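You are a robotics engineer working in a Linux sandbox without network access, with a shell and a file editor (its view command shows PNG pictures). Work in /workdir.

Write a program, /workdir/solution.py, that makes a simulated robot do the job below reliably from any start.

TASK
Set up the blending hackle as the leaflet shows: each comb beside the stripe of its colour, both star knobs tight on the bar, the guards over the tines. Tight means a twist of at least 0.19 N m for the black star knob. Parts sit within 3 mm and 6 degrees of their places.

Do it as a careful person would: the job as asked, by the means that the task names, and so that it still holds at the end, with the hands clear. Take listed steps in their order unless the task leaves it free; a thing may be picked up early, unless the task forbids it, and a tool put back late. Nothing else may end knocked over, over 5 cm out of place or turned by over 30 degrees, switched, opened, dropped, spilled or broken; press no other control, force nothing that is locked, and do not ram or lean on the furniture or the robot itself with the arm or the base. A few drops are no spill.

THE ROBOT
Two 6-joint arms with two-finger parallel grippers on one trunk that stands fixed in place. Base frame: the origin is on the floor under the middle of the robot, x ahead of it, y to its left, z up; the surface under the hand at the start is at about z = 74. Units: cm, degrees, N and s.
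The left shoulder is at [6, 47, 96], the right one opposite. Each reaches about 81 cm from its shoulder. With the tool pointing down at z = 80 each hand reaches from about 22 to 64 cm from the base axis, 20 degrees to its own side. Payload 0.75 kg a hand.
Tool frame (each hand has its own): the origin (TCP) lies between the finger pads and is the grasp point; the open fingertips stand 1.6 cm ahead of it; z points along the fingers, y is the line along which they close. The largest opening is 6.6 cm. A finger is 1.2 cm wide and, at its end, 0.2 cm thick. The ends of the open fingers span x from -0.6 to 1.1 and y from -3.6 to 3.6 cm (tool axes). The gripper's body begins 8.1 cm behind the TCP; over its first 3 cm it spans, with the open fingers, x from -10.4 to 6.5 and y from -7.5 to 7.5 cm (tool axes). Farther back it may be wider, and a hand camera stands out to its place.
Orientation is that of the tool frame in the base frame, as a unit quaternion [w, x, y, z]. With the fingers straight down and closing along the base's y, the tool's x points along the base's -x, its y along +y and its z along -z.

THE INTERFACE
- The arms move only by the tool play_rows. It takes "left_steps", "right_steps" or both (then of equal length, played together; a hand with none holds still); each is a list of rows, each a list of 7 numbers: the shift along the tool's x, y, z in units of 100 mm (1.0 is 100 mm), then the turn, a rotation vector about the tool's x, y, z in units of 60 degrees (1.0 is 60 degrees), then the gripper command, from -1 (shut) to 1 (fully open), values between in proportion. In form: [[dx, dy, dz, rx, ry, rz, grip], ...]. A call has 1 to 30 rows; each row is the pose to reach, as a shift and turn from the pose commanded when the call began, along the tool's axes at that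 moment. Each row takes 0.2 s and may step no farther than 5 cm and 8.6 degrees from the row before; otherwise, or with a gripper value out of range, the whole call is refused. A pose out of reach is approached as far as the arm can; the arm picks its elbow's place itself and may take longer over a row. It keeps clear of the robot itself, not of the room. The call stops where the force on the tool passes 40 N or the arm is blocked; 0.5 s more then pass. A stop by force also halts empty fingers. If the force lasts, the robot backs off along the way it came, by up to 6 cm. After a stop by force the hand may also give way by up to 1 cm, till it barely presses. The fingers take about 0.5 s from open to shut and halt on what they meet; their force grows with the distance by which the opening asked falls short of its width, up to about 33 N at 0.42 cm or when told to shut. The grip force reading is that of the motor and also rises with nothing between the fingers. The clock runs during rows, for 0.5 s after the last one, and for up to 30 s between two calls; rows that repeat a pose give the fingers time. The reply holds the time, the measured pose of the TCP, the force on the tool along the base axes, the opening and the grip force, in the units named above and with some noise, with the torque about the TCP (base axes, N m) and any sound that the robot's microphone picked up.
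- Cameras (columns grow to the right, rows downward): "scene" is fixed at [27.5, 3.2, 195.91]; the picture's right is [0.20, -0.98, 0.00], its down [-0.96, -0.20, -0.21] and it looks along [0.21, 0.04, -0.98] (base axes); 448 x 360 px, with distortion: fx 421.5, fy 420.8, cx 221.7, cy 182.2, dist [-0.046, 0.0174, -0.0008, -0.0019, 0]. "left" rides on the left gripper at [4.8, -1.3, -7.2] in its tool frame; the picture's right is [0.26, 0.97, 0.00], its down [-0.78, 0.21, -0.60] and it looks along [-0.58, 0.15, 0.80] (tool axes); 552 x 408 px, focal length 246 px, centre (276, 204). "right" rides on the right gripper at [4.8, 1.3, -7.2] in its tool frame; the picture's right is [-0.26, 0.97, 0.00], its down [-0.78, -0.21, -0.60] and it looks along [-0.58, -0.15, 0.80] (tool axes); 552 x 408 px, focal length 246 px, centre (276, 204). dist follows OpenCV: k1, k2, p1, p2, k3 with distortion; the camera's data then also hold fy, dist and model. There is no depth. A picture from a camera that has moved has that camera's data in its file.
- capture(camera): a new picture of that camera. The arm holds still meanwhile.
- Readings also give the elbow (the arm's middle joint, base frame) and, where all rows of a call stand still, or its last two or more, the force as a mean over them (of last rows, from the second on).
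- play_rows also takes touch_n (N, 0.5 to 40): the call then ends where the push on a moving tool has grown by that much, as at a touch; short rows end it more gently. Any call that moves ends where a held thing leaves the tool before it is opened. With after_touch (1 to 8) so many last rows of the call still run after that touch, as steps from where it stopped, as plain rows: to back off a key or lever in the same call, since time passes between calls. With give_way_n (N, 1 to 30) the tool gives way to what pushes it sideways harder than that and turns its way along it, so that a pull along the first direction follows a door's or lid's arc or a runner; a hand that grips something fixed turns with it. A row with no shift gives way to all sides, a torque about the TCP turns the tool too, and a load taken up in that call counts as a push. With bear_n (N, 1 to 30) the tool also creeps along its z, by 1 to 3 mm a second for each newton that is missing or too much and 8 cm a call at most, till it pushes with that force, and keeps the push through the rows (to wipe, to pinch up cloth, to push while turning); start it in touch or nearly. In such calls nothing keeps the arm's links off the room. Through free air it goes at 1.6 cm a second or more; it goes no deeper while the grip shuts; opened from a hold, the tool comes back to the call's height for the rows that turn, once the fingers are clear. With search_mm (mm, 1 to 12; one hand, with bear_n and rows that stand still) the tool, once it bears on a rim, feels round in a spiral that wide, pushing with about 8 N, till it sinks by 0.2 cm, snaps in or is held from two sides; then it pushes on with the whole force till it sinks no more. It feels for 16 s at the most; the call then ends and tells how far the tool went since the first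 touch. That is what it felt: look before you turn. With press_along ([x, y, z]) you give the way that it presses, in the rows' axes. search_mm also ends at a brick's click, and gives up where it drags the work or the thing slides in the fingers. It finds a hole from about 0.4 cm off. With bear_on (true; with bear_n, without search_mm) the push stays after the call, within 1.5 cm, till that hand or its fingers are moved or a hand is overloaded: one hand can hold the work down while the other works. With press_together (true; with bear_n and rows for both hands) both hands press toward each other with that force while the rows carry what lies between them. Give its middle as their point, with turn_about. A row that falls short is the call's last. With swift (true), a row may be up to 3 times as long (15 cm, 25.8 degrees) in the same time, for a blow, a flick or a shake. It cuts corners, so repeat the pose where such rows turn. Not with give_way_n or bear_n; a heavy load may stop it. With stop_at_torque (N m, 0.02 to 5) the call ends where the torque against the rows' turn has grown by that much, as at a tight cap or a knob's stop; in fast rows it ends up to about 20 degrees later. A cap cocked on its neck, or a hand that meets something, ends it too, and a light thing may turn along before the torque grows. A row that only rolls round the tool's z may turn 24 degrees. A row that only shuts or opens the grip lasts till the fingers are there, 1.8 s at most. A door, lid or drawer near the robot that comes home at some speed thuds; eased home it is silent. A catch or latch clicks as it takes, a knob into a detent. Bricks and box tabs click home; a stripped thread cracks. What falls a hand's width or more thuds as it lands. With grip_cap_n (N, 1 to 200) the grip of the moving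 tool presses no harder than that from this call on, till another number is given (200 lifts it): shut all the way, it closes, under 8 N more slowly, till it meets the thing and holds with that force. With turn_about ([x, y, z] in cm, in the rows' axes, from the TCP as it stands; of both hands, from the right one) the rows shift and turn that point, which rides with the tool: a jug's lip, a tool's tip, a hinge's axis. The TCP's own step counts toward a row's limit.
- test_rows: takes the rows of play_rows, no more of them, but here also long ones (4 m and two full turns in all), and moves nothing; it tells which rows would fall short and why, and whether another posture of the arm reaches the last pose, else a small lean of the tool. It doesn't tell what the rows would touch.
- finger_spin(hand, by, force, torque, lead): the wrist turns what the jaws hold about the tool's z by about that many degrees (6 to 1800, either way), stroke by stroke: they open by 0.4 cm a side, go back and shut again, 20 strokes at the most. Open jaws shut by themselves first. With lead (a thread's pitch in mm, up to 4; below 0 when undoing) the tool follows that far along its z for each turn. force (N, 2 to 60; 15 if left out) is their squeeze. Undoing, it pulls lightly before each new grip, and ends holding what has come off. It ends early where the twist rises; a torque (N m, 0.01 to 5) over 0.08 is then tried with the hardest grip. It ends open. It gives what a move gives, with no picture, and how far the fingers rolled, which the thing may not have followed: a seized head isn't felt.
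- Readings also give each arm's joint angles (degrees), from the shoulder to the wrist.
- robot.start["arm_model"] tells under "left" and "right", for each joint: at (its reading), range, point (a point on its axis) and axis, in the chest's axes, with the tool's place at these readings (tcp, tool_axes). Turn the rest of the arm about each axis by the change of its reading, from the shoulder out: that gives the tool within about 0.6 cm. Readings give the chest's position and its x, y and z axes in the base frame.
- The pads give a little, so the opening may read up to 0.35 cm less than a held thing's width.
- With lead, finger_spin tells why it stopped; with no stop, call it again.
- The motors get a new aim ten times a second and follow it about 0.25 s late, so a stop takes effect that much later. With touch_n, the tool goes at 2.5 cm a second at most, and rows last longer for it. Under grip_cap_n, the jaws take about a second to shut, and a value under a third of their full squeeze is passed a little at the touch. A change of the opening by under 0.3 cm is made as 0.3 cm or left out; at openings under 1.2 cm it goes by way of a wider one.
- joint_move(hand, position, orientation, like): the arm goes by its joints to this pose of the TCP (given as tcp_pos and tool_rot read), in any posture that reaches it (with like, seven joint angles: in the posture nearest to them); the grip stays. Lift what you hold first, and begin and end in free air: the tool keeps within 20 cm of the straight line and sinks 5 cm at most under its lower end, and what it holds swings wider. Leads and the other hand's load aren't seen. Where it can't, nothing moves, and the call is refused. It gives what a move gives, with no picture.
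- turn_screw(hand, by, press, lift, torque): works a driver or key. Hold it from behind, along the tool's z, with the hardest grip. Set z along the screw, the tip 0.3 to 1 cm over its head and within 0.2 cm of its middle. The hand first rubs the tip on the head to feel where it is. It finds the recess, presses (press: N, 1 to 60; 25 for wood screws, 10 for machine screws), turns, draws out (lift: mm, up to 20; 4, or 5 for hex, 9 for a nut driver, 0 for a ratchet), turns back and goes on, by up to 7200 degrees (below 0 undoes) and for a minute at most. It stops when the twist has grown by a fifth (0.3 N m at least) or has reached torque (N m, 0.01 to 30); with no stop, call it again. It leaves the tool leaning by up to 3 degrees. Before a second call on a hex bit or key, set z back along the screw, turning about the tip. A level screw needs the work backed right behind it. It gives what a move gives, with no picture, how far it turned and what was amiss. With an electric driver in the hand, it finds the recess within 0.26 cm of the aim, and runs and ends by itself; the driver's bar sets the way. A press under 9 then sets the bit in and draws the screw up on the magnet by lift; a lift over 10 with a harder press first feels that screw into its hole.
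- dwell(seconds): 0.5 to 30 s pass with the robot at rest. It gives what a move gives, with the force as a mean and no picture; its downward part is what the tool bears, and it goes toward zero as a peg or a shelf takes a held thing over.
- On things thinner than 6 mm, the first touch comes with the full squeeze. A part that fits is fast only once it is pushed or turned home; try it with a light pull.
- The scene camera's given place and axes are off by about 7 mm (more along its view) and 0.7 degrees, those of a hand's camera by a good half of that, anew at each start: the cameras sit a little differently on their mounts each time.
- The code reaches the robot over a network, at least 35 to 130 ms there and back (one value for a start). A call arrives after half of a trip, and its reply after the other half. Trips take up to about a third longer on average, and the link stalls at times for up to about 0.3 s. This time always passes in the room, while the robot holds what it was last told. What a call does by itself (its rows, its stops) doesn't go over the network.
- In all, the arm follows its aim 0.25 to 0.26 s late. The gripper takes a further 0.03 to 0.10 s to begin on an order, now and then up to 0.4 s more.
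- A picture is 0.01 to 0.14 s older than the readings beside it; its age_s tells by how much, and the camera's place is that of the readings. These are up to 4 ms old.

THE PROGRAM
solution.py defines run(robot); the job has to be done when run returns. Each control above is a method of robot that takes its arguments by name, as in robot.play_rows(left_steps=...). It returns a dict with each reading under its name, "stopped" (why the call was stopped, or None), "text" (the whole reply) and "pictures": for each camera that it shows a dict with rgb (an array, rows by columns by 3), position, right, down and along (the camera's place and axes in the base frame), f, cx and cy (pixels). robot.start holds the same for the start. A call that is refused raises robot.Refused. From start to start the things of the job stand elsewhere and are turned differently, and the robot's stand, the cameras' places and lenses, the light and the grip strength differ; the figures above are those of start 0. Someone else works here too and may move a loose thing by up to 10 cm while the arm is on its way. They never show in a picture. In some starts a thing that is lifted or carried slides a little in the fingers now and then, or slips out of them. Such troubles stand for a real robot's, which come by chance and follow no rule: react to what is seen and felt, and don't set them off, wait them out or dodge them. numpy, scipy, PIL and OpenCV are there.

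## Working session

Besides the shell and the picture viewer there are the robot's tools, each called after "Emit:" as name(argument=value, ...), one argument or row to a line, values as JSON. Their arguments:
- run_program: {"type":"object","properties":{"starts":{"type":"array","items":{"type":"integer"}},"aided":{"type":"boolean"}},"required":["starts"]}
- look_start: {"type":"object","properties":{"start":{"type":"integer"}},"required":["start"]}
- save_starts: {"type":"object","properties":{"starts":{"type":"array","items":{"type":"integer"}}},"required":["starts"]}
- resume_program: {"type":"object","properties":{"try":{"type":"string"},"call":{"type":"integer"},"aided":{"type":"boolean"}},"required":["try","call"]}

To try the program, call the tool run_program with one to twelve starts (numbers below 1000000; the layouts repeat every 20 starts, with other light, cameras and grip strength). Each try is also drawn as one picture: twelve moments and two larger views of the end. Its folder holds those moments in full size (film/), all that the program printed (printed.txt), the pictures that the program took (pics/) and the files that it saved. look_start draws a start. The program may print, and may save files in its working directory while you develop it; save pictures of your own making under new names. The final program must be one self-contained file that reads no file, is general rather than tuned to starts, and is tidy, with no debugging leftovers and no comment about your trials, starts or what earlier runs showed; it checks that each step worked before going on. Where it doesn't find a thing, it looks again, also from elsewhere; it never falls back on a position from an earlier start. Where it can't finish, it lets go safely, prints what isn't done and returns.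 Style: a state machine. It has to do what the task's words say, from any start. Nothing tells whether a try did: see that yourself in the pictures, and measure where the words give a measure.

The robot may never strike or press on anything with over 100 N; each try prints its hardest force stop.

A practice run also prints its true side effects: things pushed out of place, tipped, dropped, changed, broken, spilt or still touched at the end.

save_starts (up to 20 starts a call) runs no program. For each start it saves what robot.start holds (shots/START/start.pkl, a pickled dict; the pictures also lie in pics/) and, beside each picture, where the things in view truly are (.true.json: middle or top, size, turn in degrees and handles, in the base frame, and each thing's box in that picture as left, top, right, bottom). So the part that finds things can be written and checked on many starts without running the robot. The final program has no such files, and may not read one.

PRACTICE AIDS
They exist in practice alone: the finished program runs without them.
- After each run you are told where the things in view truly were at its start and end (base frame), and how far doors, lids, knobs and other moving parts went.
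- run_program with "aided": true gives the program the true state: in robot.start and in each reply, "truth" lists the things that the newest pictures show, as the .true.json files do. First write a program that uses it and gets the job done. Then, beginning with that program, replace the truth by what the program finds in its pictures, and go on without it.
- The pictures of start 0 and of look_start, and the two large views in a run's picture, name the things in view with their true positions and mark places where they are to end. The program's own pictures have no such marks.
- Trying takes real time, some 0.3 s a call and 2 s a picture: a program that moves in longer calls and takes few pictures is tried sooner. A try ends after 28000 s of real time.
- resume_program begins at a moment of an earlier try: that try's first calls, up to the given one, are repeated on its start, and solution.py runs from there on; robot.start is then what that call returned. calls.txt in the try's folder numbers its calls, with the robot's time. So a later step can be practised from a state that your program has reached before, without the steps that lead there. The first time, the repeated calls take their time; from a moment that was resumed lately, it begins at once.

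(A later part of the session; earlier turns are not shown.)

```bash
cd /workdir && cat src/40_parts.py; cat src/10_geometry.py
```

```text
# ------------------------------------------------------------------ the parts

RED_CHANNEL, GREEN_CHANNEL = np.array([1.0, 0, 0]), np.array([0, 1.0, 0])
WARM = np.array([1.0, 0, -1.0])

# The block's frame: origin in the middle of its top, x along it, the blue stripe towards +y.
BLOCK_TOP, BLOCK_LENGTH, BLOCK_WIDTH = 77.6, 29.0, 9.6
POCKET_X, POCKET_Y, POCKET_DEPTH = (-6.75, -2.25, 2.25, 6.75), 1.7, 1.2
STUD_X, STUD_TOP, STRIPE_Y = 12.2, 2.1, 3.76
BLOCK_ROWS = [(0, 0, BLOCK_LENGTH, BLOCK_WIDTH, RED_CHANNEL, 1), (0, STRIPE_Y, 17.56, 0.88, RED_CHANNEL, -1),
              (0, -STRIPE_Y, 17.56, 0.88, GREEN_CHANNEL, -1),
              *[(x, POCKET_Y, 4.1, 1.91, RED_CHANNEL, -1) for x in POCKET_X],
              *[(x, -POCKET_Y, 4.1, 1.91, GREEN_CHANNEL, -1) for x in POCKET_X]]
WOOD = box(BLOCK_LENGTH, BLOCK_WIDTH, -2.65, 0)
TRAY_TOP, TRAY_FLOOR, TRAY_SIZE, TRAY_RIM = 75.3, 74.6, np.array([33.9, 26.0]), 0.52


def block_model(eye):
    sides = outline_rows([WOOD], eye, WARM)
    return np.vstack([sides[sides[:, 2] < -0.1], *(rectangle_rows(x, y, 0, length, width, colour, eye, sign)
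                                                   for x, y, length, width, colour, sign in BLOCK_ROWS)])


def tray_model(eye):
    (length, width), rim = TRAY_SIZE, TRAY_RIM
    outer = outline_rows([box(length, width, TABLE - TRAY_TOP, 0)], eye, WARM)
    rows = [outer]
    for axis, side in itertools.product((0, 1), (1, -1)):
        inward, half = -side * np.eye(3)[axis], np.r_[TRAY_SIZE / 2 - rim, 0]
        middle, along = -inward * half, np.eye(3)[1 - axis] * half
        middle[2] = TRAY_FLOOR - TRAY_TOP if inward @ (eye - middle) > 0 else 0
        rows.append(edge_rows(middle - along, middle + along, inward, WARM, eye))
    return np.vstack(rows)


def search_block(views):
    plan = Plan((16, -36), (78, 32), 0.4)
    top = [(0, 0, BLOCK_LENGTH, BLOCK_WIDTH, 1.0), (0, STRIPE_Y, 18, 0.9, -1), (0, -STRIPE_Y, 18, 0.9, -1)]
    around = [(0, 0, BLOCK_LENGTH + 6, BLOCK_WIDTH + 6, 1.0), (0, 0, BLOCK_LENGTH, BLOCK_WIDTH, -1.0)]
    layers = [(plan.layer(views, "wood", BLOCK_TOP), top), (plan.layer(views, "table", BLOCK_TOP), around),
              (plan.layer(views, "blue", BLOCK_TOP), [(0, STRIPE_Y, 18, 0.9, 4)]),
              (plan.layer(views, "red", BLOCK_TOP), [(0, -STRIPE_Y, 18, 0.9, 4)])]
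    return [flat(x, y, BLOCK_TOP, yaw) for _, x, y, yaw in plan.search(layers, np.arange(-180, 180, 4), 3)]


def with_blue_left(view, block):
    """The block's pose, turned round if its bluer stripe lies on the wrong side."""
    warmth = []
    for y in (STRIPE_Y, -STRIPE_Y):
        points = apply(block, np.linspace((-8, y, 0), (8, y, 0), 33))
        colours = view.sample(view.rgb, view.project(points))[view.shows(points)] + 8
        warmth.append(np.log(colours[:, 0] / colours[:, 2]).mean() if len(colours) else 0.4)
    return block if warmth[0] < warmth[1] else block @ turn(z=180)


def search_tray(views, side):
    plan = Plan((15, side * 35 - 35), (85, side * 35 + 35), 0.4)
    length, width = TRAY_SIZE
    rim = [(0, 0, length + 0.6, width + 0.6, 2), (0, 0, length - 1.8, width - 1.8, -2)]
    inner = [(0, 0, length - 2, width - 2, 1), (0, 0, length - 7, width - 7, -1)]
    outer = [(0, 0, length + 6, width + 6, 1), (0, 0, length + 1, width + 1, -1)]
    layers = [(plan.layer(views, shade, TRAY_TOP), shape) for shade, shape in
              (("wood", rim), ("grey", inner), ("table", outer))]
    score, x, y, yaw = plan.search(layers, np.arange(-24, 25, 2))[0]
    return score, flat(x, y, TRAY_TOP, yaw)


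# A comb's frame: origin between the tines where the fingertips take it, x along the row of tines.
COMB_GRIP, COMB_HEIGHT = 6.7, 9.2
COMB_COLOURS = {"blue": np.array([0.5, -1.5, 1.0]), "red": np.array([0.8, -1.6, 0.8])}
COMB_CORE = [box(3.76, 1.56, 0.12 - COMB_GRIP, 1.1 - COMB_GRIP), box(3.76, 0.66, 1.09 - COMB_GRIP, 3.1 - COMB_GRIP)]
COMB_SUNK = [box(3.8, 1.6, 1.1 - COMB_GRIP, 1.15 - COMB_GRIP), box(3.82, 0.62, 1.14 - COMB_GRIP, 3.2 - COMB_GRIP)]
COMB_BODIES = [box(4.05, 0.95, 1.2 - COMB_GRIP, 3.25 - COMB_GRIP), box(4.05, 1.85, -COMB_GRIP, 1.25 - COMB_GRIP),
               box(3.7, 0.32, 3.25 - COMB_GRIP, COMB_HEIGHT - COMB_GRIP)]


def comb_model(colour, core=COMB_CORE):
    def model(eye):
        rows = outline_rows(core, eye, COMB_COLOURS[colour], rounding=0.12, spacing=0.007)
        enter, leave = COMB_BODIES[2].pierce(eye, rows[:, :3])
        return rows[enter > leave]
    return model


def comb_search(colour):
    def search(views, low, high):
        plan = Plan(low, high, 0.2)
        layer = plan.layer(views, colour, TRAY_FLOOR + 0.3, TRAY_FLOOR + 1.4, TRAY_FLOOR + 2.5, unseen=-1)
        shape = [(0, 0, 4, 0.9, 1.0), (0, 0, 4.8, 2.2, -0.15)]
        return [flat(x, y, TRAY_FLOOR + COMB_GRIP, yaw)
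                for score, x, y, yaw in plan.search([(layer, shape)], np.arange(0, 180, 10), 6, (3, 2)) if score > -0.3]
    return search


# The frames of the bar, a guard and a knob: origin in the middle of the top, x along the part or through a lobe.
BAR_LENGTH, BAR_WIDTH, BAR_HEIGHT = 27.2, 2.3, 1.2
GUARD_LENGTH, GUARD_WIDTH, GUARD_HEIGHT = 19.2, 1.6, 2.6
KNOB_RADIUS, KNOB_HEIGHT = 1.343, 1.8
BAR_BODIES, BAR_CORE = [box(BAR_LENGTH, BAR_WIDTH, -BAR_HEIGHT, 0)], [box(27.14, 2.24, -1.15, 0)]
GUARD_BODIES = [box(GUARD_LENGTH, GUARD_WIDTH, -GUARD_HEIGHT, 0)]
KNOB_BODIES = [Convex(np.vstack([ring(KNOB_RADIUS, z, 6, phase) for z in (-1.09, -0.08) for phase in (6.2, -6.2)]
                                + [ring(1.23, 0, 12, 15)])), prism(0.68, -KNOB_HEIGHT, -1.08, 12)]


def bar_model(eye):
    holes = [circle_rows(x, 0.39, GREY, eye, False) for x in (STUD_X, -STUD_X)]
    return np.vstack([outline_rows(BAR_CORE, eye, GREY, False), crease_rows(BAR_CORE, eye, GREY), *holes])


def guard_model(eye):
    return np.vstack([outline_rows(GUARD_BODIES, eye, GREY, False), crease_rows(GUARD_BODIES, eye, GREY)])


def knob_model(eye):
    rows = [outline_rows(KNOB_BODIES, eye, -GREY, spacing=0.007)]
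    if unit(eye)[2] > 0.2:
        rows.append(circle_rows(0, 0.338, -GREY, eye))
    return np.vstack(rows)


def disc(radius):
    return cv2.getStructuringElement(cv2.MORPH_ELLIPSE, (2 * int(radius) + 1,) * 2)


def search_bar(views, low, high):
    plan = Plan(low, high, 0.3)
    light, wood, table = (plan.layer(views, shade, TABLE + 2) for shade in ("light", "wood", "table"))
    ridge = np.sqrt(cv2.morphologyEx(light, cv2.MORPH_TOPHAT, disc(2.4 / plan.cell))) - np.maximum(wood, table) / 2
    strip = [(0, 0, BAR_LENGTH, BAR_WIDTH, 1.3), (0, 0, BAR_LENGTH + 4, BAR_WIDTH + 1.5, -0.3)]
    return [flat(x, y, TABLE + 2, yaw) for _, x, y, yaw in plan.search([(ridge, strip)], np.arange(0, 180, 3), 5)]


def search_guards(views, low, high):
    plan = Plan(low, high, 0.25)
    wood = plan.layer(views, "wood", TRAY_TOP + 0.6, TRAY_TOP + 1.5, unseen=-1)
    light = plan.layer(views, "light", TRAY_TOP + 2, unseen=-1)
    ridge = np.sqrt(cv2.morphologyEx(light, cv2.MORPH_TOPHAT, disc(2 / plan.cell))) + 0.3 * wood
    strip = [(0, 0, GUARD_LENGTH, GUARD_WIDTH, 2), (0, 0, GUARD_LENGTH + 3, GUARD_WIDTH + 1.8, -0.8)]
    return [flat(x, y, TRAY_TOP + GUARD_HEIGHT, yaw)
            for _, x, y, yaw in plan.search([(ridge, strip)], np.arange(0, 180, 3), 6, (9, 2))]


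def search_knobs(views, low, high):
    """Spots from which it gets lighter in all directions."""
    plan, spots = Plan(low, high, 0.2), 0
    for view in views:
        light = np.log(cv2.GaussianBlur(plan.layer([view], "light", TRAY_FLOOR + 1.3), (0, 0), 1) + 1.4)
        light[plan.layer([view], "free", TRAY_FLOOR + 1.3) < 0.5] = np.nan
        rises = [np.subtract(*(ndimage.shift(light, radius * way, order=0, cval=np.nan) for radius in (1.9, 0.9)))
                 for way in ring(1 / plan.cell, 0, 12)[:, :2]]
        near = 1 / (1 + (np.linalg.norm(plan.grid - view.eye[:2], axis=2) / 30) ** 4)
        spots = spots + near * np.maximum(np.clip(np.nan_to_num(rises) / 0.2, -1, 1).mean(0), 0) ** 3
    return [flat(x, y, TRAY_FLOOR + KNOB_HEIGHT, 0)
            for score, x, y, _ in plan.search([(spots, [(0, 0, 0.6, 0.6, 1)])], [0], 4) if score > 0.35]


def search_border(views, low, high, axis):
    """Where the table begins, going along a base axis."""
    plan = Plan(low, high, 0.25)
    table = np.sum([np.clip(plan.layer([view], "table", TABLE), -0.3, 1) for view in views], (0, 2 - axis))
    rise = np.convolve(table, np.repeat([1, -1], 8), "same")
    return low[axis] + plan.cell * (7.5 + rise[8:-8].argmax())


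def level(pose):
    return flat(*pose[:3, 3], yaw_of(pose))


def toppled(pose):
    return tilt_of(pose) > 25


class Kind:
    """A sort of thing: its shape, how it is found and fitted in pictures, and how the fingers take it.

    variants are other first guesses for a fit; width is what the shut fingers read on it, depth how far
    under its origin their tips go, and play how much it shifts in them as they shut."""

    symmetry = 180  # the turn about its upright that leaves it the same
    turns = (0, 180)  # the turns about its upright from which the fingers take it
    falls = ()  # the turns that take it from upright to the ways in which it lies once it has toppled

    def __init__(self, name, colour, bodies, model, search=None, variants=(), width=0.0, depth=0.0, play=()):
        self.name, self.colour, self.bodies, self.model, self.search = name, colour, bodies, model, search
        self.variants, self.width, self.depth, self.play = [np.eye(4), *variants], width, depth, play
        self.seated_model = model
        self.skin = np.vstack([np.linspace(a, b, int(np.linalg.norm(b - a) / 0.7) + 2)
                               for body in bodies for a, b, _, _ in body.edges])
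        self.size, self.height = np.ptp(self.skin, axis=0), -self.skin[:, 2].min()
        self.middle = bodies[0].corners.mean(0)
        self.opening = width + 1.4

    def bottom(self, pose):
        return apply(pose, self.skin)[:, 2].min()

    def lying(self, pose, fall):
        """Its pose on the same spot of the same ground, turned from upright by the fall."""
        result = shift(*apply(pose, self.middle)) @ fall @ shift(*-self.middle)
        return shift(z=self.bottom(pose) - self.bottom(result)) @ result

    def grasps(self, lean, x=0.0):
        """Tool poses in the thing's frame."""
        return [turn(z=angle) @ hand_pose((x, 0, -self.depth), 0, lean) for angle in self.turns]

    def righting_grasps(self, pose):
        """For a toppled thing: tool poses in its frame that close along the axis about which it fell."""
        upward, tilt = np.degrees(np.arctan2(pose[2, 1], pose[2, 0])), tilt_of(pose)
        return [shift(*self.middle) @ turn(z=upward) @ turn(y=tilt - lean) @ hand_pose((0, 0, -0.4), heading)
                for heading, most in ((0, LEANS[1]), (180, -LEANS[0])) for lean in np.linspace(0, min(most, tilt), 5)]

    def squared(self, hold):
        """A pose in the tool's frame after the flat pads have shut on the thing and set it straight."""
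        tips = TIPS[:3, 3]
        pinched = apply(inverse(hold), tips) * [1, 0, 1] if self.symmetry == 180 else self.middle
        up = unit(hold[:3, 2] * [1, 0, 1])
        along = unit(np.cross(hold[:3, 1] * (1 if self.symmetry < 180 else [0, 1, 0]), up))
        result = frame(np.c_[along, np.cross(up, along), up], apply(hold, pinched) * [1, 0, 1])
        return result @ shift(*-pinched)

    def tint(self, view, pose, screens):
        """From -1 to 1: how well the picture has this kind's colour where the pose puts it."""
        inside = view.cover([(pose, self.bodies[:1])]) & (view.shade("free") > 0) & ~view.cover(screens)
        return view.shade(self.colour)[inside].mean() if inside.any() else -0.5

    def fit(self, view, guess, reaches, screens=(), variants=None):
        """Fits a loose thing of this kind near the guess. Edges round another colour don't count."""
        sigma = [1.5, 1.5, 0.7, 3, 3, min(20, 120 / self.size[0])]
        guesses = [guess @ variant for variant in self.variants[:variants]]
        fit = best_fit([view], self.model, guesses, sigma, reaches, screens, 0.9)
        if self.tint(view, fit.pose, screens) < -0.7:
            fit.share = 0.0
        return fit

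    def fit_seated(self, view, place, screens):
        return fit_pose([view], self.seated_model, place, [0.05, 0.05, 0.05, 0.3, 0.3, 0.5], (3, 2, 1.5), screens)


class KnobKind(Kind):
    symmetry, turns = 60, range(0, 360, 15)
    falls = [turn(z=bearing) @ turn(y=tilt) @ turn(z=bearing) for tilt in (47, 90) for bearing in range(0, 360, 30)]
    falls += [turn(y=180)]

    def fit_seated(self, view, place, screens):
        """It may be turned any way, and be anywhere on its thread."""
        guesses = [place @ shift(z=z) @ turn(z=angle) for z in (0, 0.4, -0.4) for angle in (0, 20, 40)]
        return best_fit([view], self.model, guesses, [0.1, 0.1, 0.2, 1, 1, 20], NEAR, screens, 0.75)


class GuardKind(Kind):
    def fit_seated(self, view, place, screens):
        """Its slot has play, so it may sit shifted or rolled. Its long edges are easily mistaken for others."""
        guesses = [place @ shift(z=-GUARD_HEIGHT) @ turn(x=roll) @ shift(z=GUARD_HEIGHT) for roll in (0, 6, -6)]
        fit = best_fit([view], self.model, guesses, [0.3, 0.2, 0.05, 5, 0.3, 0.7], NEAR, screens, 0.95)
        fit.share *= fit.share > 0.8 and within(place @ shift(*self.middle), fit.pose @ shift(*self.middle), 0.25, 4.5)
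        return fit


class CombKind(Kind):
    def __init__(self, colour):
        super().__init__(colour + " comb", colour, COMB_BODIES, comb_model(colour), comb_search(colour),
                         (turn(z=25), turn(z=-25)), 0.17, 0.0, (0.15, 0.08, 0.2, 0.8, 2, 1))
        self.seated_model = comb_model(colour, COMB_SUNK)

    def fit_seated(self, view, place, screens):
        """An empty pocket has much the same edges, so the colour counts too."""
        fit = super().fit_seated(view, place, screens)
        fit.share *= self.tint(view, fit.pose, screens) > -0.4
        return fit


BLOCK = Kind("block", "wood", [box(BLOCK_LENGTH, BLOCK_WIDTH, TABLE - BLOCK_TOP, -0.02)], block_model)
TRAY = Kind("tray", "grey", [box(*TRAY_SIZE, TABLE - TRAY_TOP, 0)], tray_model)
BLUE_COMB, RED_COMB = CombKind("blue"), CombKind("red")
LENGTHWISE = [shift(x) for x in (0.8, -0.8, 2.2, -2.2)]
BAR = Kind("bar", "grey", BAR_BODIES, bar_model, search_bar, LENGTHWISE, 2.26, 0.75, (0.3, 0.5, 0.5, 2, 3, 3))
GUARD = GuardKind("guard", "wood", GUARD_BODIES, guard_model, search_guards, LENGTHWISE, 1.5, 1.1,
                  (0.3, 0.05, 0.3, 0.5, 3, 1.5))
KNOB = KnobKind("knob", "black", KNOB_BODIES, knob_model, search_knobs,
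                [turn(z=20), turn(z=40), *(turn(z=72 * k) @ shift(x=0.8) for k in range(5))], 2.5, 0.75,
                (0.3, 0.3, 0.15, 3, 3, 15))

# Where the parts belong, in the block's frame and in the leaflet's order.
TINE_TOP, GUARD_ROOF = COMB_HEIGHT - POCKET_DEPTH, 0.7
SEATS = {BLUE_COMB: [shift(x, POCKET_Y, COMB_GRIP - POCKET_DEPTH) for x in POCKET_X],
         RED_COMB: [shift(x, -POCKET_Y, COMB_GRIP - POCKET_DEPTH) for x in POCKET_X],
         BAR: [shift(z=BAR_HEIGHT)],
         KNOB: [shift(x, 0, BAR_HEIGHT + KNOB_HEIGHT) for x in (STUD_X, -STUD_X)],
         GUARD: [shift(0, y, TINE_TOP + GUARD_ROOF) for y in (POCKET_Y, -POCKET_Y)]}


class Part:
    """A part with its pose: in the base frame while it is loose, in the block's frame once it is fitted."""

    def __init__(self, kind, pose):
        self.kind, self.pose = kind, pose
import enum
import itertools

import cv2
import numpy as np
from scipy import ndimage
from scipy.spatial import ConvexHull
from scipy.spatial.transform import Rotation

# ------------------------------------------------------------------ geometry (cm, degrees)


def shift(x=0.0, y=0.0, z=0.0):
    pose = np.eye(4)
    pose[:3, 3] = x, y, z
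    return pose


def turn(x=0.0, y=0.0, z=0.0):
    pose = np.eye(4)
    pose[:3, :3] = cv2.Rodrigues(np.radians([x, y, z]))[0]
    return pose


def frame(axes, origin):
    pose = np.eye(4)
    left, _, right = np.linalg.svd(axes)
    pose[:3, :3], pose[:3, 3] = left @ right, origin
    return pose


def inverse(pose):
    result = np.eye(4)
    result[:3, :3] = pose[:3, :3].T
    result[:3, 3] = -pose[:3, :3].T @ pose[:3, 3]
    return result


def apply(pose, points):
    return np.asarray(points, float) @ pose[:3, :3].T + pose[:3, 3]


def moved(pose, step):
    """The pose after a shift and a turn (six numbers) in its own axes."""
    return pose @ shift(*step[:3]) @ turn(*step[3:])


def difference(start, end):
    """The step that moves start to end."""
    between = inverse(start) @ end
    return np.r_[between[:3, 3], Rotation.from_matrix(between[:3, :3]).as_rotvec(degrees=True)]


def flat(x, y, z, yaw):
    return shift(x, y, z) @ turn(z=yaw)


def yaw_of(pose):
    return np.degrees(np.arctan2(pose[1, 0], pose[0, 0]))


def tilt_of(pose):
    return np.degrees(np.arccos(np.clip(pose[2, 2], -1, 1)))


def wrap(angle, period=360.0):
    return (angle + period / 2) % period - period / 2


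def unit(vectors):
    return vectors / np.maximum(np.linalg.norm(vectors, axis=-1, keepdims=True), 1e-9)


def apart(a, b):
    """The level distance between two poses."""
    return np.linalg.norm(a[:2, 3] - b[:2, 3])


def within(a, b, cm, degrees):
    step = difference(a, b)
    return np.linalg.norm(step[:3]) < cm and np.linalg.norm(step[3:]) < degrees


class Convex:
    """A convex body: its corners, its planes and its edges with their two faces."""

    def __init__(self, corners):
        self.corners = np.array(corners, float)
        hull = ConvexHull(self.corners)
        self.planes = np.unique(hull.equations.round(6), axis=0)
        edges = []
        for i, neighbours in enumerate(hull.neighbors):
            for j in neighbours:
                a, b = hull.equations[i, :3], hull.equations[j, :3]
                if j > i and a @ b < 0.9999:
                    ends = np.intersect1d(hull.simplices[i], hull.simplices[j])
                    edges.append([*self.corners[ends], a, b])
        self.edges = np.array(edges)

    def pierce(self, eye, points):
        """Where the rays from the eye (0) through the points (1) enter and leave."""
        rate = (points - eye) @ self.planes[:, :3].T
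        rate[np.abs(rate) < 1e-9] = 1e-9
        at = -(self.planes[:, :3] @ eye + self.planes[:, 3]) / rate
        return np.where(rate < 0, at, -np.inf).max(1), np.where(rate > 0, at, np.inf).min(1)

    def distance(self, points):
        """About how far the points lie outside (below zero: inside)."""
        return (points @ self.planes[:, :3].T + self.planes[:, 3]).max(1)


def box(length, width, bottom, top, x=0.0, y=0.0):
    return Convex(list(itertools.product((x - length / 2, x + length / 2),
                                         (y - width / 2, y + width / 2), (bottom, top))))


def ring(radius, z, count, phase=0.0, x=0.0, y=0.0):
    angle = np.radians(phase + np.arange(count) * 360 / count)
    return np.c_[x + radius * np.cos(angle), y + radius * np.sin(angle), np.full(count, z)]


def prism(radius, bottom, top, count, x=0.0, y=0.0):
    return Convex(np.r_[ring(radius, bottom, count, 0, x, y), ring(radius, top, count, 0, x, y)])
```

```bash
cd /workdir && cat dev/hooks.py 2>/dev/null || cat hooks.py; cat build.sh; ls; ls dev
```

```text
# ---- dev hooks
import pickle as _pickle, time as _time, traceback as _tb, sys as _sys, copyreg as _cr
np.set_printoptions(linewidth=220, suppress=True, precision=2)
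_logf = None
_T0 = _time.time()
VIEWS = []; FITS = []
STOP = globals().get('STOP')
def LOG(*a):
    global _logf
    if _logf is None: _logf = open(globals().get('LOGNAME', 'log.txt'), 'w')
    print(*a, file=_logf, flush=True)
class Recorder:
    def __init__(s, robot):
        s._r = robot; s.start = robot.start; s.Refused = robot.Refused; s.n = 0
        s._f = open('replies.pkl', 'wb') if getattr(robot, 'replay', False) is not True else None
        s._dump(('start', {}, dict(robot.start)))
    def _dump(s, x):
        if s._f: _pickle.dump(x, s._f); s._f.flush()
    def __getattr__(s, k):
        def call(**kw):
            try: rep = getattr(s._r, k)(**kw)
            except s.Refused as e:
                s._dump((k, kw, str(e))); LOG('REFUSED', k, e); raise
            s.n += 1; s._dump((k, kw, dict(rep)))
            if k not in ('play_rows', 'capture') or rep.get('stopped'): LOG('#%d' % s.n, 'STOP', k, {a: b for a, b in kw.items() if 'steps' not in a}, rep['text'].split('\n')[0][:300])
            if 'sound' in rep['text'] or 'heard' in rep['text']: LOG('#%d' % s.n, 'SOUND', [l for l in rep['text'].split('\n') if 'sound' in l or 'heard' in l])
            return rep
        return call
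_drive, _view, _grip, _fit = drive, Arm.view, grip, fit_pose
def drive(paths, free=True, **o):
    r = _drive(paths, free, **o)
    for s, path in paths.items():
        want = s.pose_at(path[-1])
        LOG('    #%d t%.0f' % (s.robot.n, s.reply['clock']), s.name[0], 'rows', len(path), 'tip', s.tips, 'miss', s.tips - (want @ TIPS)[:3, 3], 'lean %.0f' % (180 - tilt_of(s.pose)), 'w', s.width, 'F', s.reply[s.name + '_contact_force'], '' if free else 'push %s twist %.2f' % (s.push(), s.twist()))
    return r
def _view2(s, picture=None):
    v = _view(s, picture); v.n = s.robot.n; v.width = s.width
    if getattr(s.robot._r, 'replay', False) is True: VIEWS.append(v)
    if 'JOB' in globals() and globals().get('VIEWFILE', s.robot._f):
        import zlib
        fr = _sys._getframe(1); chain = []; loc = {}
        while fr:
            chain.append(fr.f_code.co_name)
            for k in ('seat', 'rim', 'rest'):
                if k in fr.f_locals: loc.setdefault(k, fr.f_locals[k])
            for k in ('part', 'knob'):
                if isinstance(fr.f_locals.get(k), Part): loc.setdefault('part', id(fr.f_locals[k]))
            fr = fr.f_back
        with open(globals().get('VIEWFILE', 'views.pkl'), 'ab') as f: _pickle.dump((v.n, s.name, [c for c in chain if c not in ('outer', '<dictcomp>')][:4], loc, zlib.compress(_pickle.dumps(_state(JOB)))), f)
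    return v
def fit_pose(views, model, pose, sigma, reaches=(6, 4, 3, 2, 1.5), screens=(), prior=None, contrast=5.0):
    f = _fit(views, model, pose, sigma, reaches, screens, prior, contrast); f.views, f.model, f.screens, f.guess = views, model, screens, pose
    return f
def grip(arms, opening):
    _grip(arms, opening)
    for s in arms: LOG('    #%d grip' % s.robot.n, s.name[0], '%.1f' % opening, '->', s.width, s.reply[s.name + '_grip_force'])
Arm.view = _view2
def _P(p): return '%s yaw %.0f tilt %.0f' % (p[:3, 3], yaw_of(p), tilt_of(p))
def _watch(cls, name, tell):
    """logs a method's local variables when it ends"""
    inner = getattr(cls, name)
    def outer(*a, **k):
        got = {}
        def prof(fr, ev, arg):
            if ev == 'return' and fr.f_code is inner.__code__: got.update(fr.f_locals)
        def tr(fr, ev, arg):
            if fr.f_code is inner.__code__:
                fr.f_trace_lines = False
                def loc(fr, ev, arg):
                    if ev == 'return': got.update(fr.f_locals)
                    return loc
                _sys.settrace(lambda *x: None); return loc
        old = _sys.gettrace(); _sys.settrace(tr); r = None
        try:
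            r = inner(*a, **k); return r
        finally:
            _sys.settrace(old)
            try:
                L = type('L', (), got); f = got.get('fit'); v = got.get('view')
                if f is not None and v is not None and VIEWS: FITS.append((name, v, f))
                LOG('  ' + name, '#%d%s' % (v.n, v.arm.name[0]) if v is not None else '', 'share %.2f n %d' % (f.share, f.count) if f is not None else '', tell(L, r))
            except Exception as e: LOG('  ' + name, 'log failed', repr(e))
    setattr(cls, name, outer)
_watch(Room, 'see_block', lambda L, r: 'NONE' if r is None else '%s surprise %.0f resid %s' % (_P(L.self.block), L.self.calibration.surprise, difference(L.self.block, L.seen)))
_watch(Room, 'see_tray', lambda L, r: _P(L.fit.pose) + ' surprise %.0f' % getattr(L.self.calibration, 'surprise', -1))
_watch(Room, 'spot', lambda L, r: L.kind.name + ' edge %.1f ' % L.self.edge + ''.join('\n      %s %.2f %d' % (_P(f.pose), f.share, f.count) for f in L.fits) + '\n      -> %d' % len(r))
_watch(Hands, 'sight', lambda L, r: '%s %s off %s' % (L.kind.name, _P(L.fit.pose), difference(L.part.pose, L.fit.pose)))
_watch(Hands, 'see_held', lambda L, r: '%s moved %s' % (L.kind.name, difference(L.arm.taken, L.arm.hold)))
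_watch(Hands, 'aim', lambda L, r: 'MISS %s' % (' '.join(str(L.self.miss(*x)) for x in r.items()) + (' split %.2f' % np.ptp(list(L.misses.values()))) * (len(r) > 1) if r else None))
_watch(Hands, 'centre', lambda L, r: 'CENTRE %d %s' % (L._, ' '.join(str(L.self.miss(*x)) for x in L.goals.items())))
_watch(Hands, 'lower', lambda L, r: 'LOWER %s attempt %d %s' % (L.self.holders()[0].part.kind.name, L.attempt, ' '.join(str(L.self.miss(*x)) for x in L.goals.items())))
_watch(Hands, 'seated', lambda L, r: 'CONFIRM %s %s denials %d views %d %s' % (L.kind.name, r is not None, L.denials, len(L.views), difference(L.fit.guess, L.fit.pose)))
_watch(KnobKind, 'fit_seated', lambda L, r: 'KNOB %.2f %d z %.2f' % (r.share, r.count, r.pose[2, 3] - 80.6))
_watch(Job, 'tighten', lambda L, r: 'TIGHT %s' % np.array(L.twists))
_watch(Arm, 'feel', lambda L, r: 'FEEL %s %s' % (L.self.tips, L.self.reply['text'].split('\n')[-1][:300]))
_watch(Job, 'pull', lambda L, r: 'PULL %s lean %d gone %.1f' % (np.array([L.side, L.end, L.heading, L.length]), L.lean, getattr(L, 'gone', -1)))
_watch(Tow, 'plan', lambda L, r: 'fault %.1f %s' % r)
for _n, _t in globals().get('WATCH', {}).items(): _watch(*_n, _t)
_step = Job.step
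class _Pick(_pickle.Pickler):
    def persistent_id(s, o):
        if isinstance(o, Recorder): return 'robot'
        if isinstance(o, Kind): return o.name
        if isinstance(o, type) and o.__name__ in ('Job', 'Arm', 'Part', 'Calibration'): return 'class ' + o.__name__
def _state(j):
    """plain data of a job"""
    parts = {id(p): p for p in j.loose + j.fitted + [a.part for a in j.arms if a.part]}
    def enc(o):
        if isinstance(o, Part): return ('part', id(o))
        if isinstance(o, Kind): return ('kind', o.name)
        if isinstance(o, list): return [enc(x) for x in o]
        return o
    d = lambda o, skip: {k: enc(v) for k, v in vars(o).items() if k not in skip}
    return dict(job=d(j, ('arms', 'left', 'right', 'robot', 'calibration')), arms=[d(a, ('robot', 'reply')) for a in j.arms],
                cal=d(j.calibration, ('arms',)), parts={k: d(p, ()) for k, p in parts.items()})
def _restore(j, st):
    kinds = {k.name: k for k in SEATS}; parts = {k: Part.__new__(Part) for k in st['parts']}
    def dec(o):
        if isinstance(o, tuple) and len(o) == 2 and isinstance(o[0], str) and o[0] == 'part': return parts[o[1]]
        if isinstance(o, tuple) and len(o) == 2 and isinstance(o[0], str) and o[0] == 'kind': return kinds[o[1]]
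        if isinstance(o, list): return [dec(x) for x in o]
        return o
    for o, d in [(j, st['job']), (j.calibration, st['cal']), *zip(j.arms, st['arms']), *((parts[k], d) for k, d in st['parts'].items())]:
        vars(o).update({k: dec(v) for k, v in d.items()})
    return parts
def _step2(s, state):
    LOG('=== %s #%d t%.0f real %.0f' % (state.name, s.robot.n, max(a.reply['clock'] for a in s.arms), _time.time() - _T0))
    if s.robot._f and state is not State.CHOOSE:
        with open('states.pkl', 'ab') as f: _pickle.dump((s.robot.n, state.name, _state(s)), f)
    if STOP and STOP(s, state): return State.END
    return _step(s, state)
Job.step = _step2
_print = print
def print(*a, **k):
    if 'file' not in k: LOG('!!!', *a)
    _print(*a, **k)
def run(robot):
    global JOB
    r = Recorder(robot)
    try:
        JOB = Job(r)
        if 'RESUME' in globals():
            import base64
            n, name, st = _pickle.loads(base64.b64decode(RESUME)); _restore(JOB, st); r.n = n; state = State[name]
            while state is not State.END: state = JOB.step(state)
        else: JOB.run()
    except Exception as e:
        if type(e).__name__ == 'EndOfReplay': raise
        LOG(_tb.format_exc()); print('EXC', repr(e))
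    LOG('real time %.0f' % (_time.time() - _T0))
#!/bin/bash
# build.sh final | dev [python lines put before the hooks]
cd /workdir
case "$1" in
 final) cat src/[0-9]*.py > solution.py;;
 dev) { cat src/[0-9]*.py; echo; echo "$2"; cat dev/hooks.py; } > solution.py;;
esac
python -m py_compile solution.py
__pycache__
build.sh
dev
pics
runs
shots
solution.py
src
src_v1
src_v2
src_v3
start0
tmp
base0.py
blockfit.py
common.py
data.py
ed.py
errfit.py
ex1.py
ex10.py
ex11.py
ex12.py
ex2.py
ex3.py
ex4.py
ex5.py
ex6.py
ex7.py
ex8.py
ex9.py
fingerfit.py
fits.py
g.py
hooks.py
joints.py
kin0.py
lg.sh
mont.py
play.py
rel.py
show.py
spots.py
sum.sh
tools.py
towsim.py
```

```bash
cd /workdir && sed -n '/def aim/,/def vantage/p' src_v3/70_hands.py; cat dev/g.py; cat dev/sum.sh dev/lg.sh dev/ed.py; ls runs | tail -20
```

```text
    def aim(self, seat, held=True):
        """Looks with each holding hand. Gives its pose with the part seated, and how far off that it is now.

        A part in two hands pivots in their fingers, so there each hand keeps its lean and only minds its own end."""
        goals, misses, arms = {}, [], self.holders()
        for arm in arms:
            view = arm.view()
            if held:
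                self.see_held(arm, view)
            place = self.see_seat(view, seat)
            foot = np.r_[apply(inverse(arm.hold), TIPS[:3, 3])[:2], -arm.part.kind.height]
            goal = place @ inverse(arm.hold if len(arms) == 1 else arm.taken)
            goals[arm] = shift(*apply(place, foot) - apply(goal @ arm.hold, foot)) @ goal
            misses.append(apply(arm.pose @ arm.hold, foot) - apply(place, foot))
        return goals, np.array(misses)

    def lower(self, seat, rim, rest=0.0, feel=False):
        """Lowers the held part into its seat, from over the rim that it has to pass, to where it comes to rest.

        With feel, a hand that is left on the rim feels round for the way in."""
        def move(heights, speed, **options):
            drive({arm: arm.route([arm.nearest(shift(z=z) @ goal) for z in heights], speed)
                   for arm, goal in goals.items()}, **options)

        sunk = min((rim + rest) / 2, rest + 0.45)
        self.travel({arm: self.raised(arm, self.block @ seat @ inverse(arm.hold)) for arm in self.holders()})
        goals, misses = self.aim(seat)
        move([max(misses[:, 2].min() - 1, rim + 1), rim + 1], 1.5)
        for _ in range(5):
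            for _ in range(5):
                goals, misses = self.aim(seat)
                if np.linalg.norm(misses[:, :2], axis=1).max() < 0.12 and np.abs(misses[:, 2] - rim - 0.3).max() < 0.25:
                    break
                move([rim + 0.3], 0.5)
            for depth in sorted({max(rim - 0.5, rest - 0.2) if feel else rest - 0.2, rest - 0.2}, reverse=True):
                move([depth], 0.4, free=False)
                goals, misses = self.aim(seat, held=False)
                stuck = [arm for arm, miss in zip(goals, misses) if miss[2] > max(sunk, depth + 0.35)]
                if stuck and feel:
                    for arm in stuck:
                        arm.feel()
                    goals, misses = self.aim(seat, held=False)
                if misses[:, 2].max() > max(sunk, depth + 0.35):
                    break
            else:
                return
            move([rim + 0.7], 0.6)
        raise Trouble(f"the {self.holders()[0].part.kind.name} does not go into its place")

    def vantage(self, arm, kind, place, screens, views):
"""from g import * : the present sources and the dev tools"""
import sys; sys.path.insert(0,'/workdir/dev')
from play import *; from tools import *
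g=fresh(); globals().update({k:v for k,v in g.items() if k not in('print','run') and not k.startswith('__')})
def runs(pat): return sorted((d.split('/')[-1] for p in pat.split(',') for d in glob.glob('/workdir/runs/'+p)),key=lambda d:(d[:3],int(d.split('start')[1])))
def D(v,items,scale=2,crop=None,gamma=.8): return draw(g,v,items,scale=scale,crop=crop,gamma=gamma)
GREEN,REDC,CYAN=(0,255,0),(255,0,0),(0,255,255)
def rep_iter(run):
    f=open(f'/workdir/runs/{run}/replies.pkl','rb'); n=-1
    while True:
        try: k,kw,rep=pickle.load(f)
        except Exception: break
        if isinstance(rep,str): continue
        n+=1; yield n,k,kw,rep
#!/bin/bash
# sum.sh 'glob' [from state regex] : the main events of runs
for d in /workdir/runs/$1; do echo "#### $(basename $d)"; grep -E "^===|!!!|STOP|SOUND|EXC|Error|TIGHT " $d/log.txt | grep -v "CHOOSE\|stop_at_torque" | sed 's/  */ /g; s/\[ /[/g; s/ t[0-9]* real.*//; s/=== /|/; s/|COMB #/c/; s/|TOW #/t/' | cut -c1-110 | head -${2:-60} | tr '\n' ' ' | sed 's/|CALIBRATE #0 |SURVEY #0 //'; echo; done
#!/bin/bash
# lg.sh run from to : log lines between two call numbers
awk -v a=$2 -v b=$3 '{ if (match($0,/#[0-9]+/)) n=substr($0,RSTART+1,RLENGTH-1)+0; if (n>=a && n<=b) print }' /workdir/runs/$1/log.txt | sed 's/  */ /g; s/\[ /[/g; s/ \]/]/g' | cut -c1-${4:-170}
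def sub(path, a, b, count=1):
    path='/workdir/'+path; s = open(path).read(); assert a in s, (path, a); open(path, 'w').write(s.replace(a, b, count))
def between(path, a, b, new):
    path='/workdir/'+path; s = open(path).read(); i = s.index(a); j = s.index(b, i) if b else len(s); open(path, 'w').write(s[:i] + new + s[j:])
022_start9
023_start0
023_start10
023_start11
023_start13
023_start2
023_start3
023_start4
023_start6
023_start7
023_start8
024_start0
024_start10
024_start11
024_start13
024_start2
024_start3
024_start4
024_start6
024_start7
```

```bash
cd /workdir && cat dev/towsim.py; cat tmp/b.py
```

```text
import sys; sys.path.insert(0,'/workdir/dev')
from g import *
import time
EDGE={0:32.1,1:22.4,2:31.6,3:27.1,4:26.9,5:27.4,6:21.6,7:26.9,8:31.9,9:22.4,10:32.6,11:17.4,13:26.9}
def room(s):
    class Rb: start=pickle.load(open(f'/workdir/shots/{s}/start.pkl','rb')); Refused=Exception; n=0; _r=None; _f=None
    j=Job(Rb); T=truth(s)
    for t in T:
        x,y,z=t['centre']; yaw=t.get('turn',t.get('yaw',0))
        if 'block' in t['name']: j.block=flat(x,y,BLOCK_TOP,yaw)
        elif 'tray' in t['name']: j.trays[1 if y>0 else -1]=flat(x,y,TRAY_TOP,yaw+90)
        elif 'clamp' in t['name']: j.loose.append(Part(BAR,flat(x,y,z+.6,yaw)))
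    if s in EDGE: j.edge=EDGE[s]
    else:
        V=[]
        for a in j.arms:
            a.find_fingers(Rb.start['pictures'][a.name]); v=a.view(Rb.start['pictures'][a.name]); a.balance(v); V.append(v)
        j.edge=search_border(V[1:],(12,-30),(48,10),0)
    j.wall=-65; j.bare=np.ones(GROUND.grid.shape[:2],np.uint8); return j
if __name__=='__main__':
  for s in map(int,sys.argv[1:] or range(20)):
    j=room(s); o=[]; t0=time.time(); b=j.block; s0='%d edge %.1f block %.0f %.0f %.0f:'%(s,j.edge,b[0,3],b[1,3],yaw_of(b))
    for k in range(9):
        fault,pull=Tow(j).plan()
        if j.loose and fault>.5 and Tow(j,j.loose).plan()[0]<fault-.5: j.loose=[]; o.append('ASIDE'); continue
        if pull is None: break
        side,end,heading,length=pull; c,ax=complex(*j.block[:2,3]),complex(*j.block[:2,0]); way=np.exp(1j*np.radians(heading))
        for _ in range(int(length/2)):
            stud=c+end*STUD_X*ax; ax=ax*np.exp(1j*end*2*(way/ax).imag/29); c=stud+2*way-end*STUD_X*ax
        j.block=flat(c.real,c.imag,BLOCK_TOP,np.angle(ax,deg=True)); o.append('[%.1f]%s%d/%d(%.1f)'%(fault,'l' if side>0 else 'r',heading,length,(c+ax*Tow.OUTLINE).real.min()-j.edge))
    b=j.block; print(s0,' '.join(o),'-> fault %.1f at %.0f %.0f %.0f'%(fault,b[0,3],b[1,3],yaw_of(b)),'%.0fs'%(time.time()-t0),flush=True)
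import sys; sys.path.insert(0,'dev')
from g import *
for run in runs('024_*'):
    out={'left':[],'right':[]}; G={}
    for n,k,kw,rep in rep_iter(run):
        if n==0:
            class Rb: start=rep
            A={h:Arm(Rb,h) for h in out}; continue
        if k!='play_rows': continue
        for hand,a in A.items():
            before=a.pose; a.read(rep)
            if 'stop_at_torque' in kw and hand+'_steps' in kw:
                G[hand]=rep[hand+'_grip_force']; t=-wrap(yaw_of(a.pose)-yaw_of(before))
                if rep['stopped']: out[hand].append('S%.0f'%t+('' if 'torque' in rep['stopped'] else '?'))
                elif t>20: out[hand].append('%.0f'%(100*a.twist())+('s' if len(kw[hand+'_steps'])>25 else ''))
    for h in G: print(run,h,G[h],' '.join(out[h]))
```

```bash
cd /workdir && grep -h "stop_at_torque" runs/024_start*/log.txt | sed 's/#[0-9]* //' | cut -c1-260 | sed 's/[0-9]\+\.[0-9]\+/N/g; s/[0-9]\+/N/g' | sort | uniq -c | sort -rn | head; python tmp/b.py
```

```text
    119 STOP play_rows {'stop_at_torque': N} clock: N
024_start2 left 31.1 0 0 2 2 1 0 4 2 3 4 0 1 3 1 2 2 3 3 4 1 1 0 0 2 4 1 2 2 1 S40 S15 S15 S16 S16 S17 S18 S18 S18 S18 S19 S19 S21 S21 S21 S24 25s S23 1 S24 S24 S26 S25 S26 S27 S27 S28 S29 S30 S30 S2 S32 S2 S32 S34 S5 33s S7 30s S37 S9 S9 S11 S10 S8 S10 S41 S11 S10 3s S11 S44 S13 S13 S13 39s
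024_start2 right 31.3 8 3 9 13 5 7 7 4 7 4 7 5 4 4 7 6 5 9 7 5 1 5 11 6 8 6 8 1s 5s S35 32s 16s S20 S22 S21 9s 7s S24 S24 S24 S2 12s S1 S28 11s S1 15s
024_start4 left 21.1 4 0 5 5 8 3 4 4 0 3 5 11 12 1 5 0 4 2 1 2 5 3 1 4 0 1 6 2s 5s 31s S71 36s
024_start4 right 21.1 3 4 1 7 2 5 7 4 1 1 2 5 5 8 8 1 4 5 6 4 9 2 6 7 9 1s 6s 6s 4s S33 S14 36s S18 23s S19 22s S21 S20 15s S21 S52 4s S22 0s S55 S26 5s S26 7s S57 12s
024_start6 left 32.4 4 6 2 5 1 3 0 6 2 1 3 7 1 2 4 0 1 5 1 2 11 1 1 0 6 0 6 6 16s S43 S12 S12 S14 S15 S14 S48 S18 S17 S68? S24 S27 S27 S3 S2 36s
024_start6 right 33.3 3 3 6 6 1 2 0 2 1 3 3 1 6 3 4 6 3 3 1 7 7 5 6 6 3 7 6 8 18s S13 14s S23 S27 S58 S29 22s S1 21s S2 30s
024_start7 left 31.1 9 11 8 7 4 10 10 5 6 1 9 10 10 3 13 12 10 13 9 8 1 3 3 1 1 0 4 1 1 S42 23s
024_start7 right 30.7 4 3 4 5 1 9 3 8 1 3 7 1 4 3 7 5 5 1 11 1 4 4 5 1 3 9 1 1s 3s S42 S13 S16 30s S15 S50 10s S17 13s S20 10s S23 S24 10s S26 S27 17s S1 20s S2 23s S3 S4 24s S5 24s
024_start10 left 33.3 4 3 4 4 3 0 7 3 6 3 1 7 6 2 10 3 5 3 7 4 5 1 5 0 9 4 5 1 2 S38 S11 31s
024_start10 right 33.7 5 4 2 3 3 3 0 0 2 1 0 1 2 3 5 4 1 2 6 3 7 1 2 0 11 4 2 5 3 S22 S68 39s S5 40s
```

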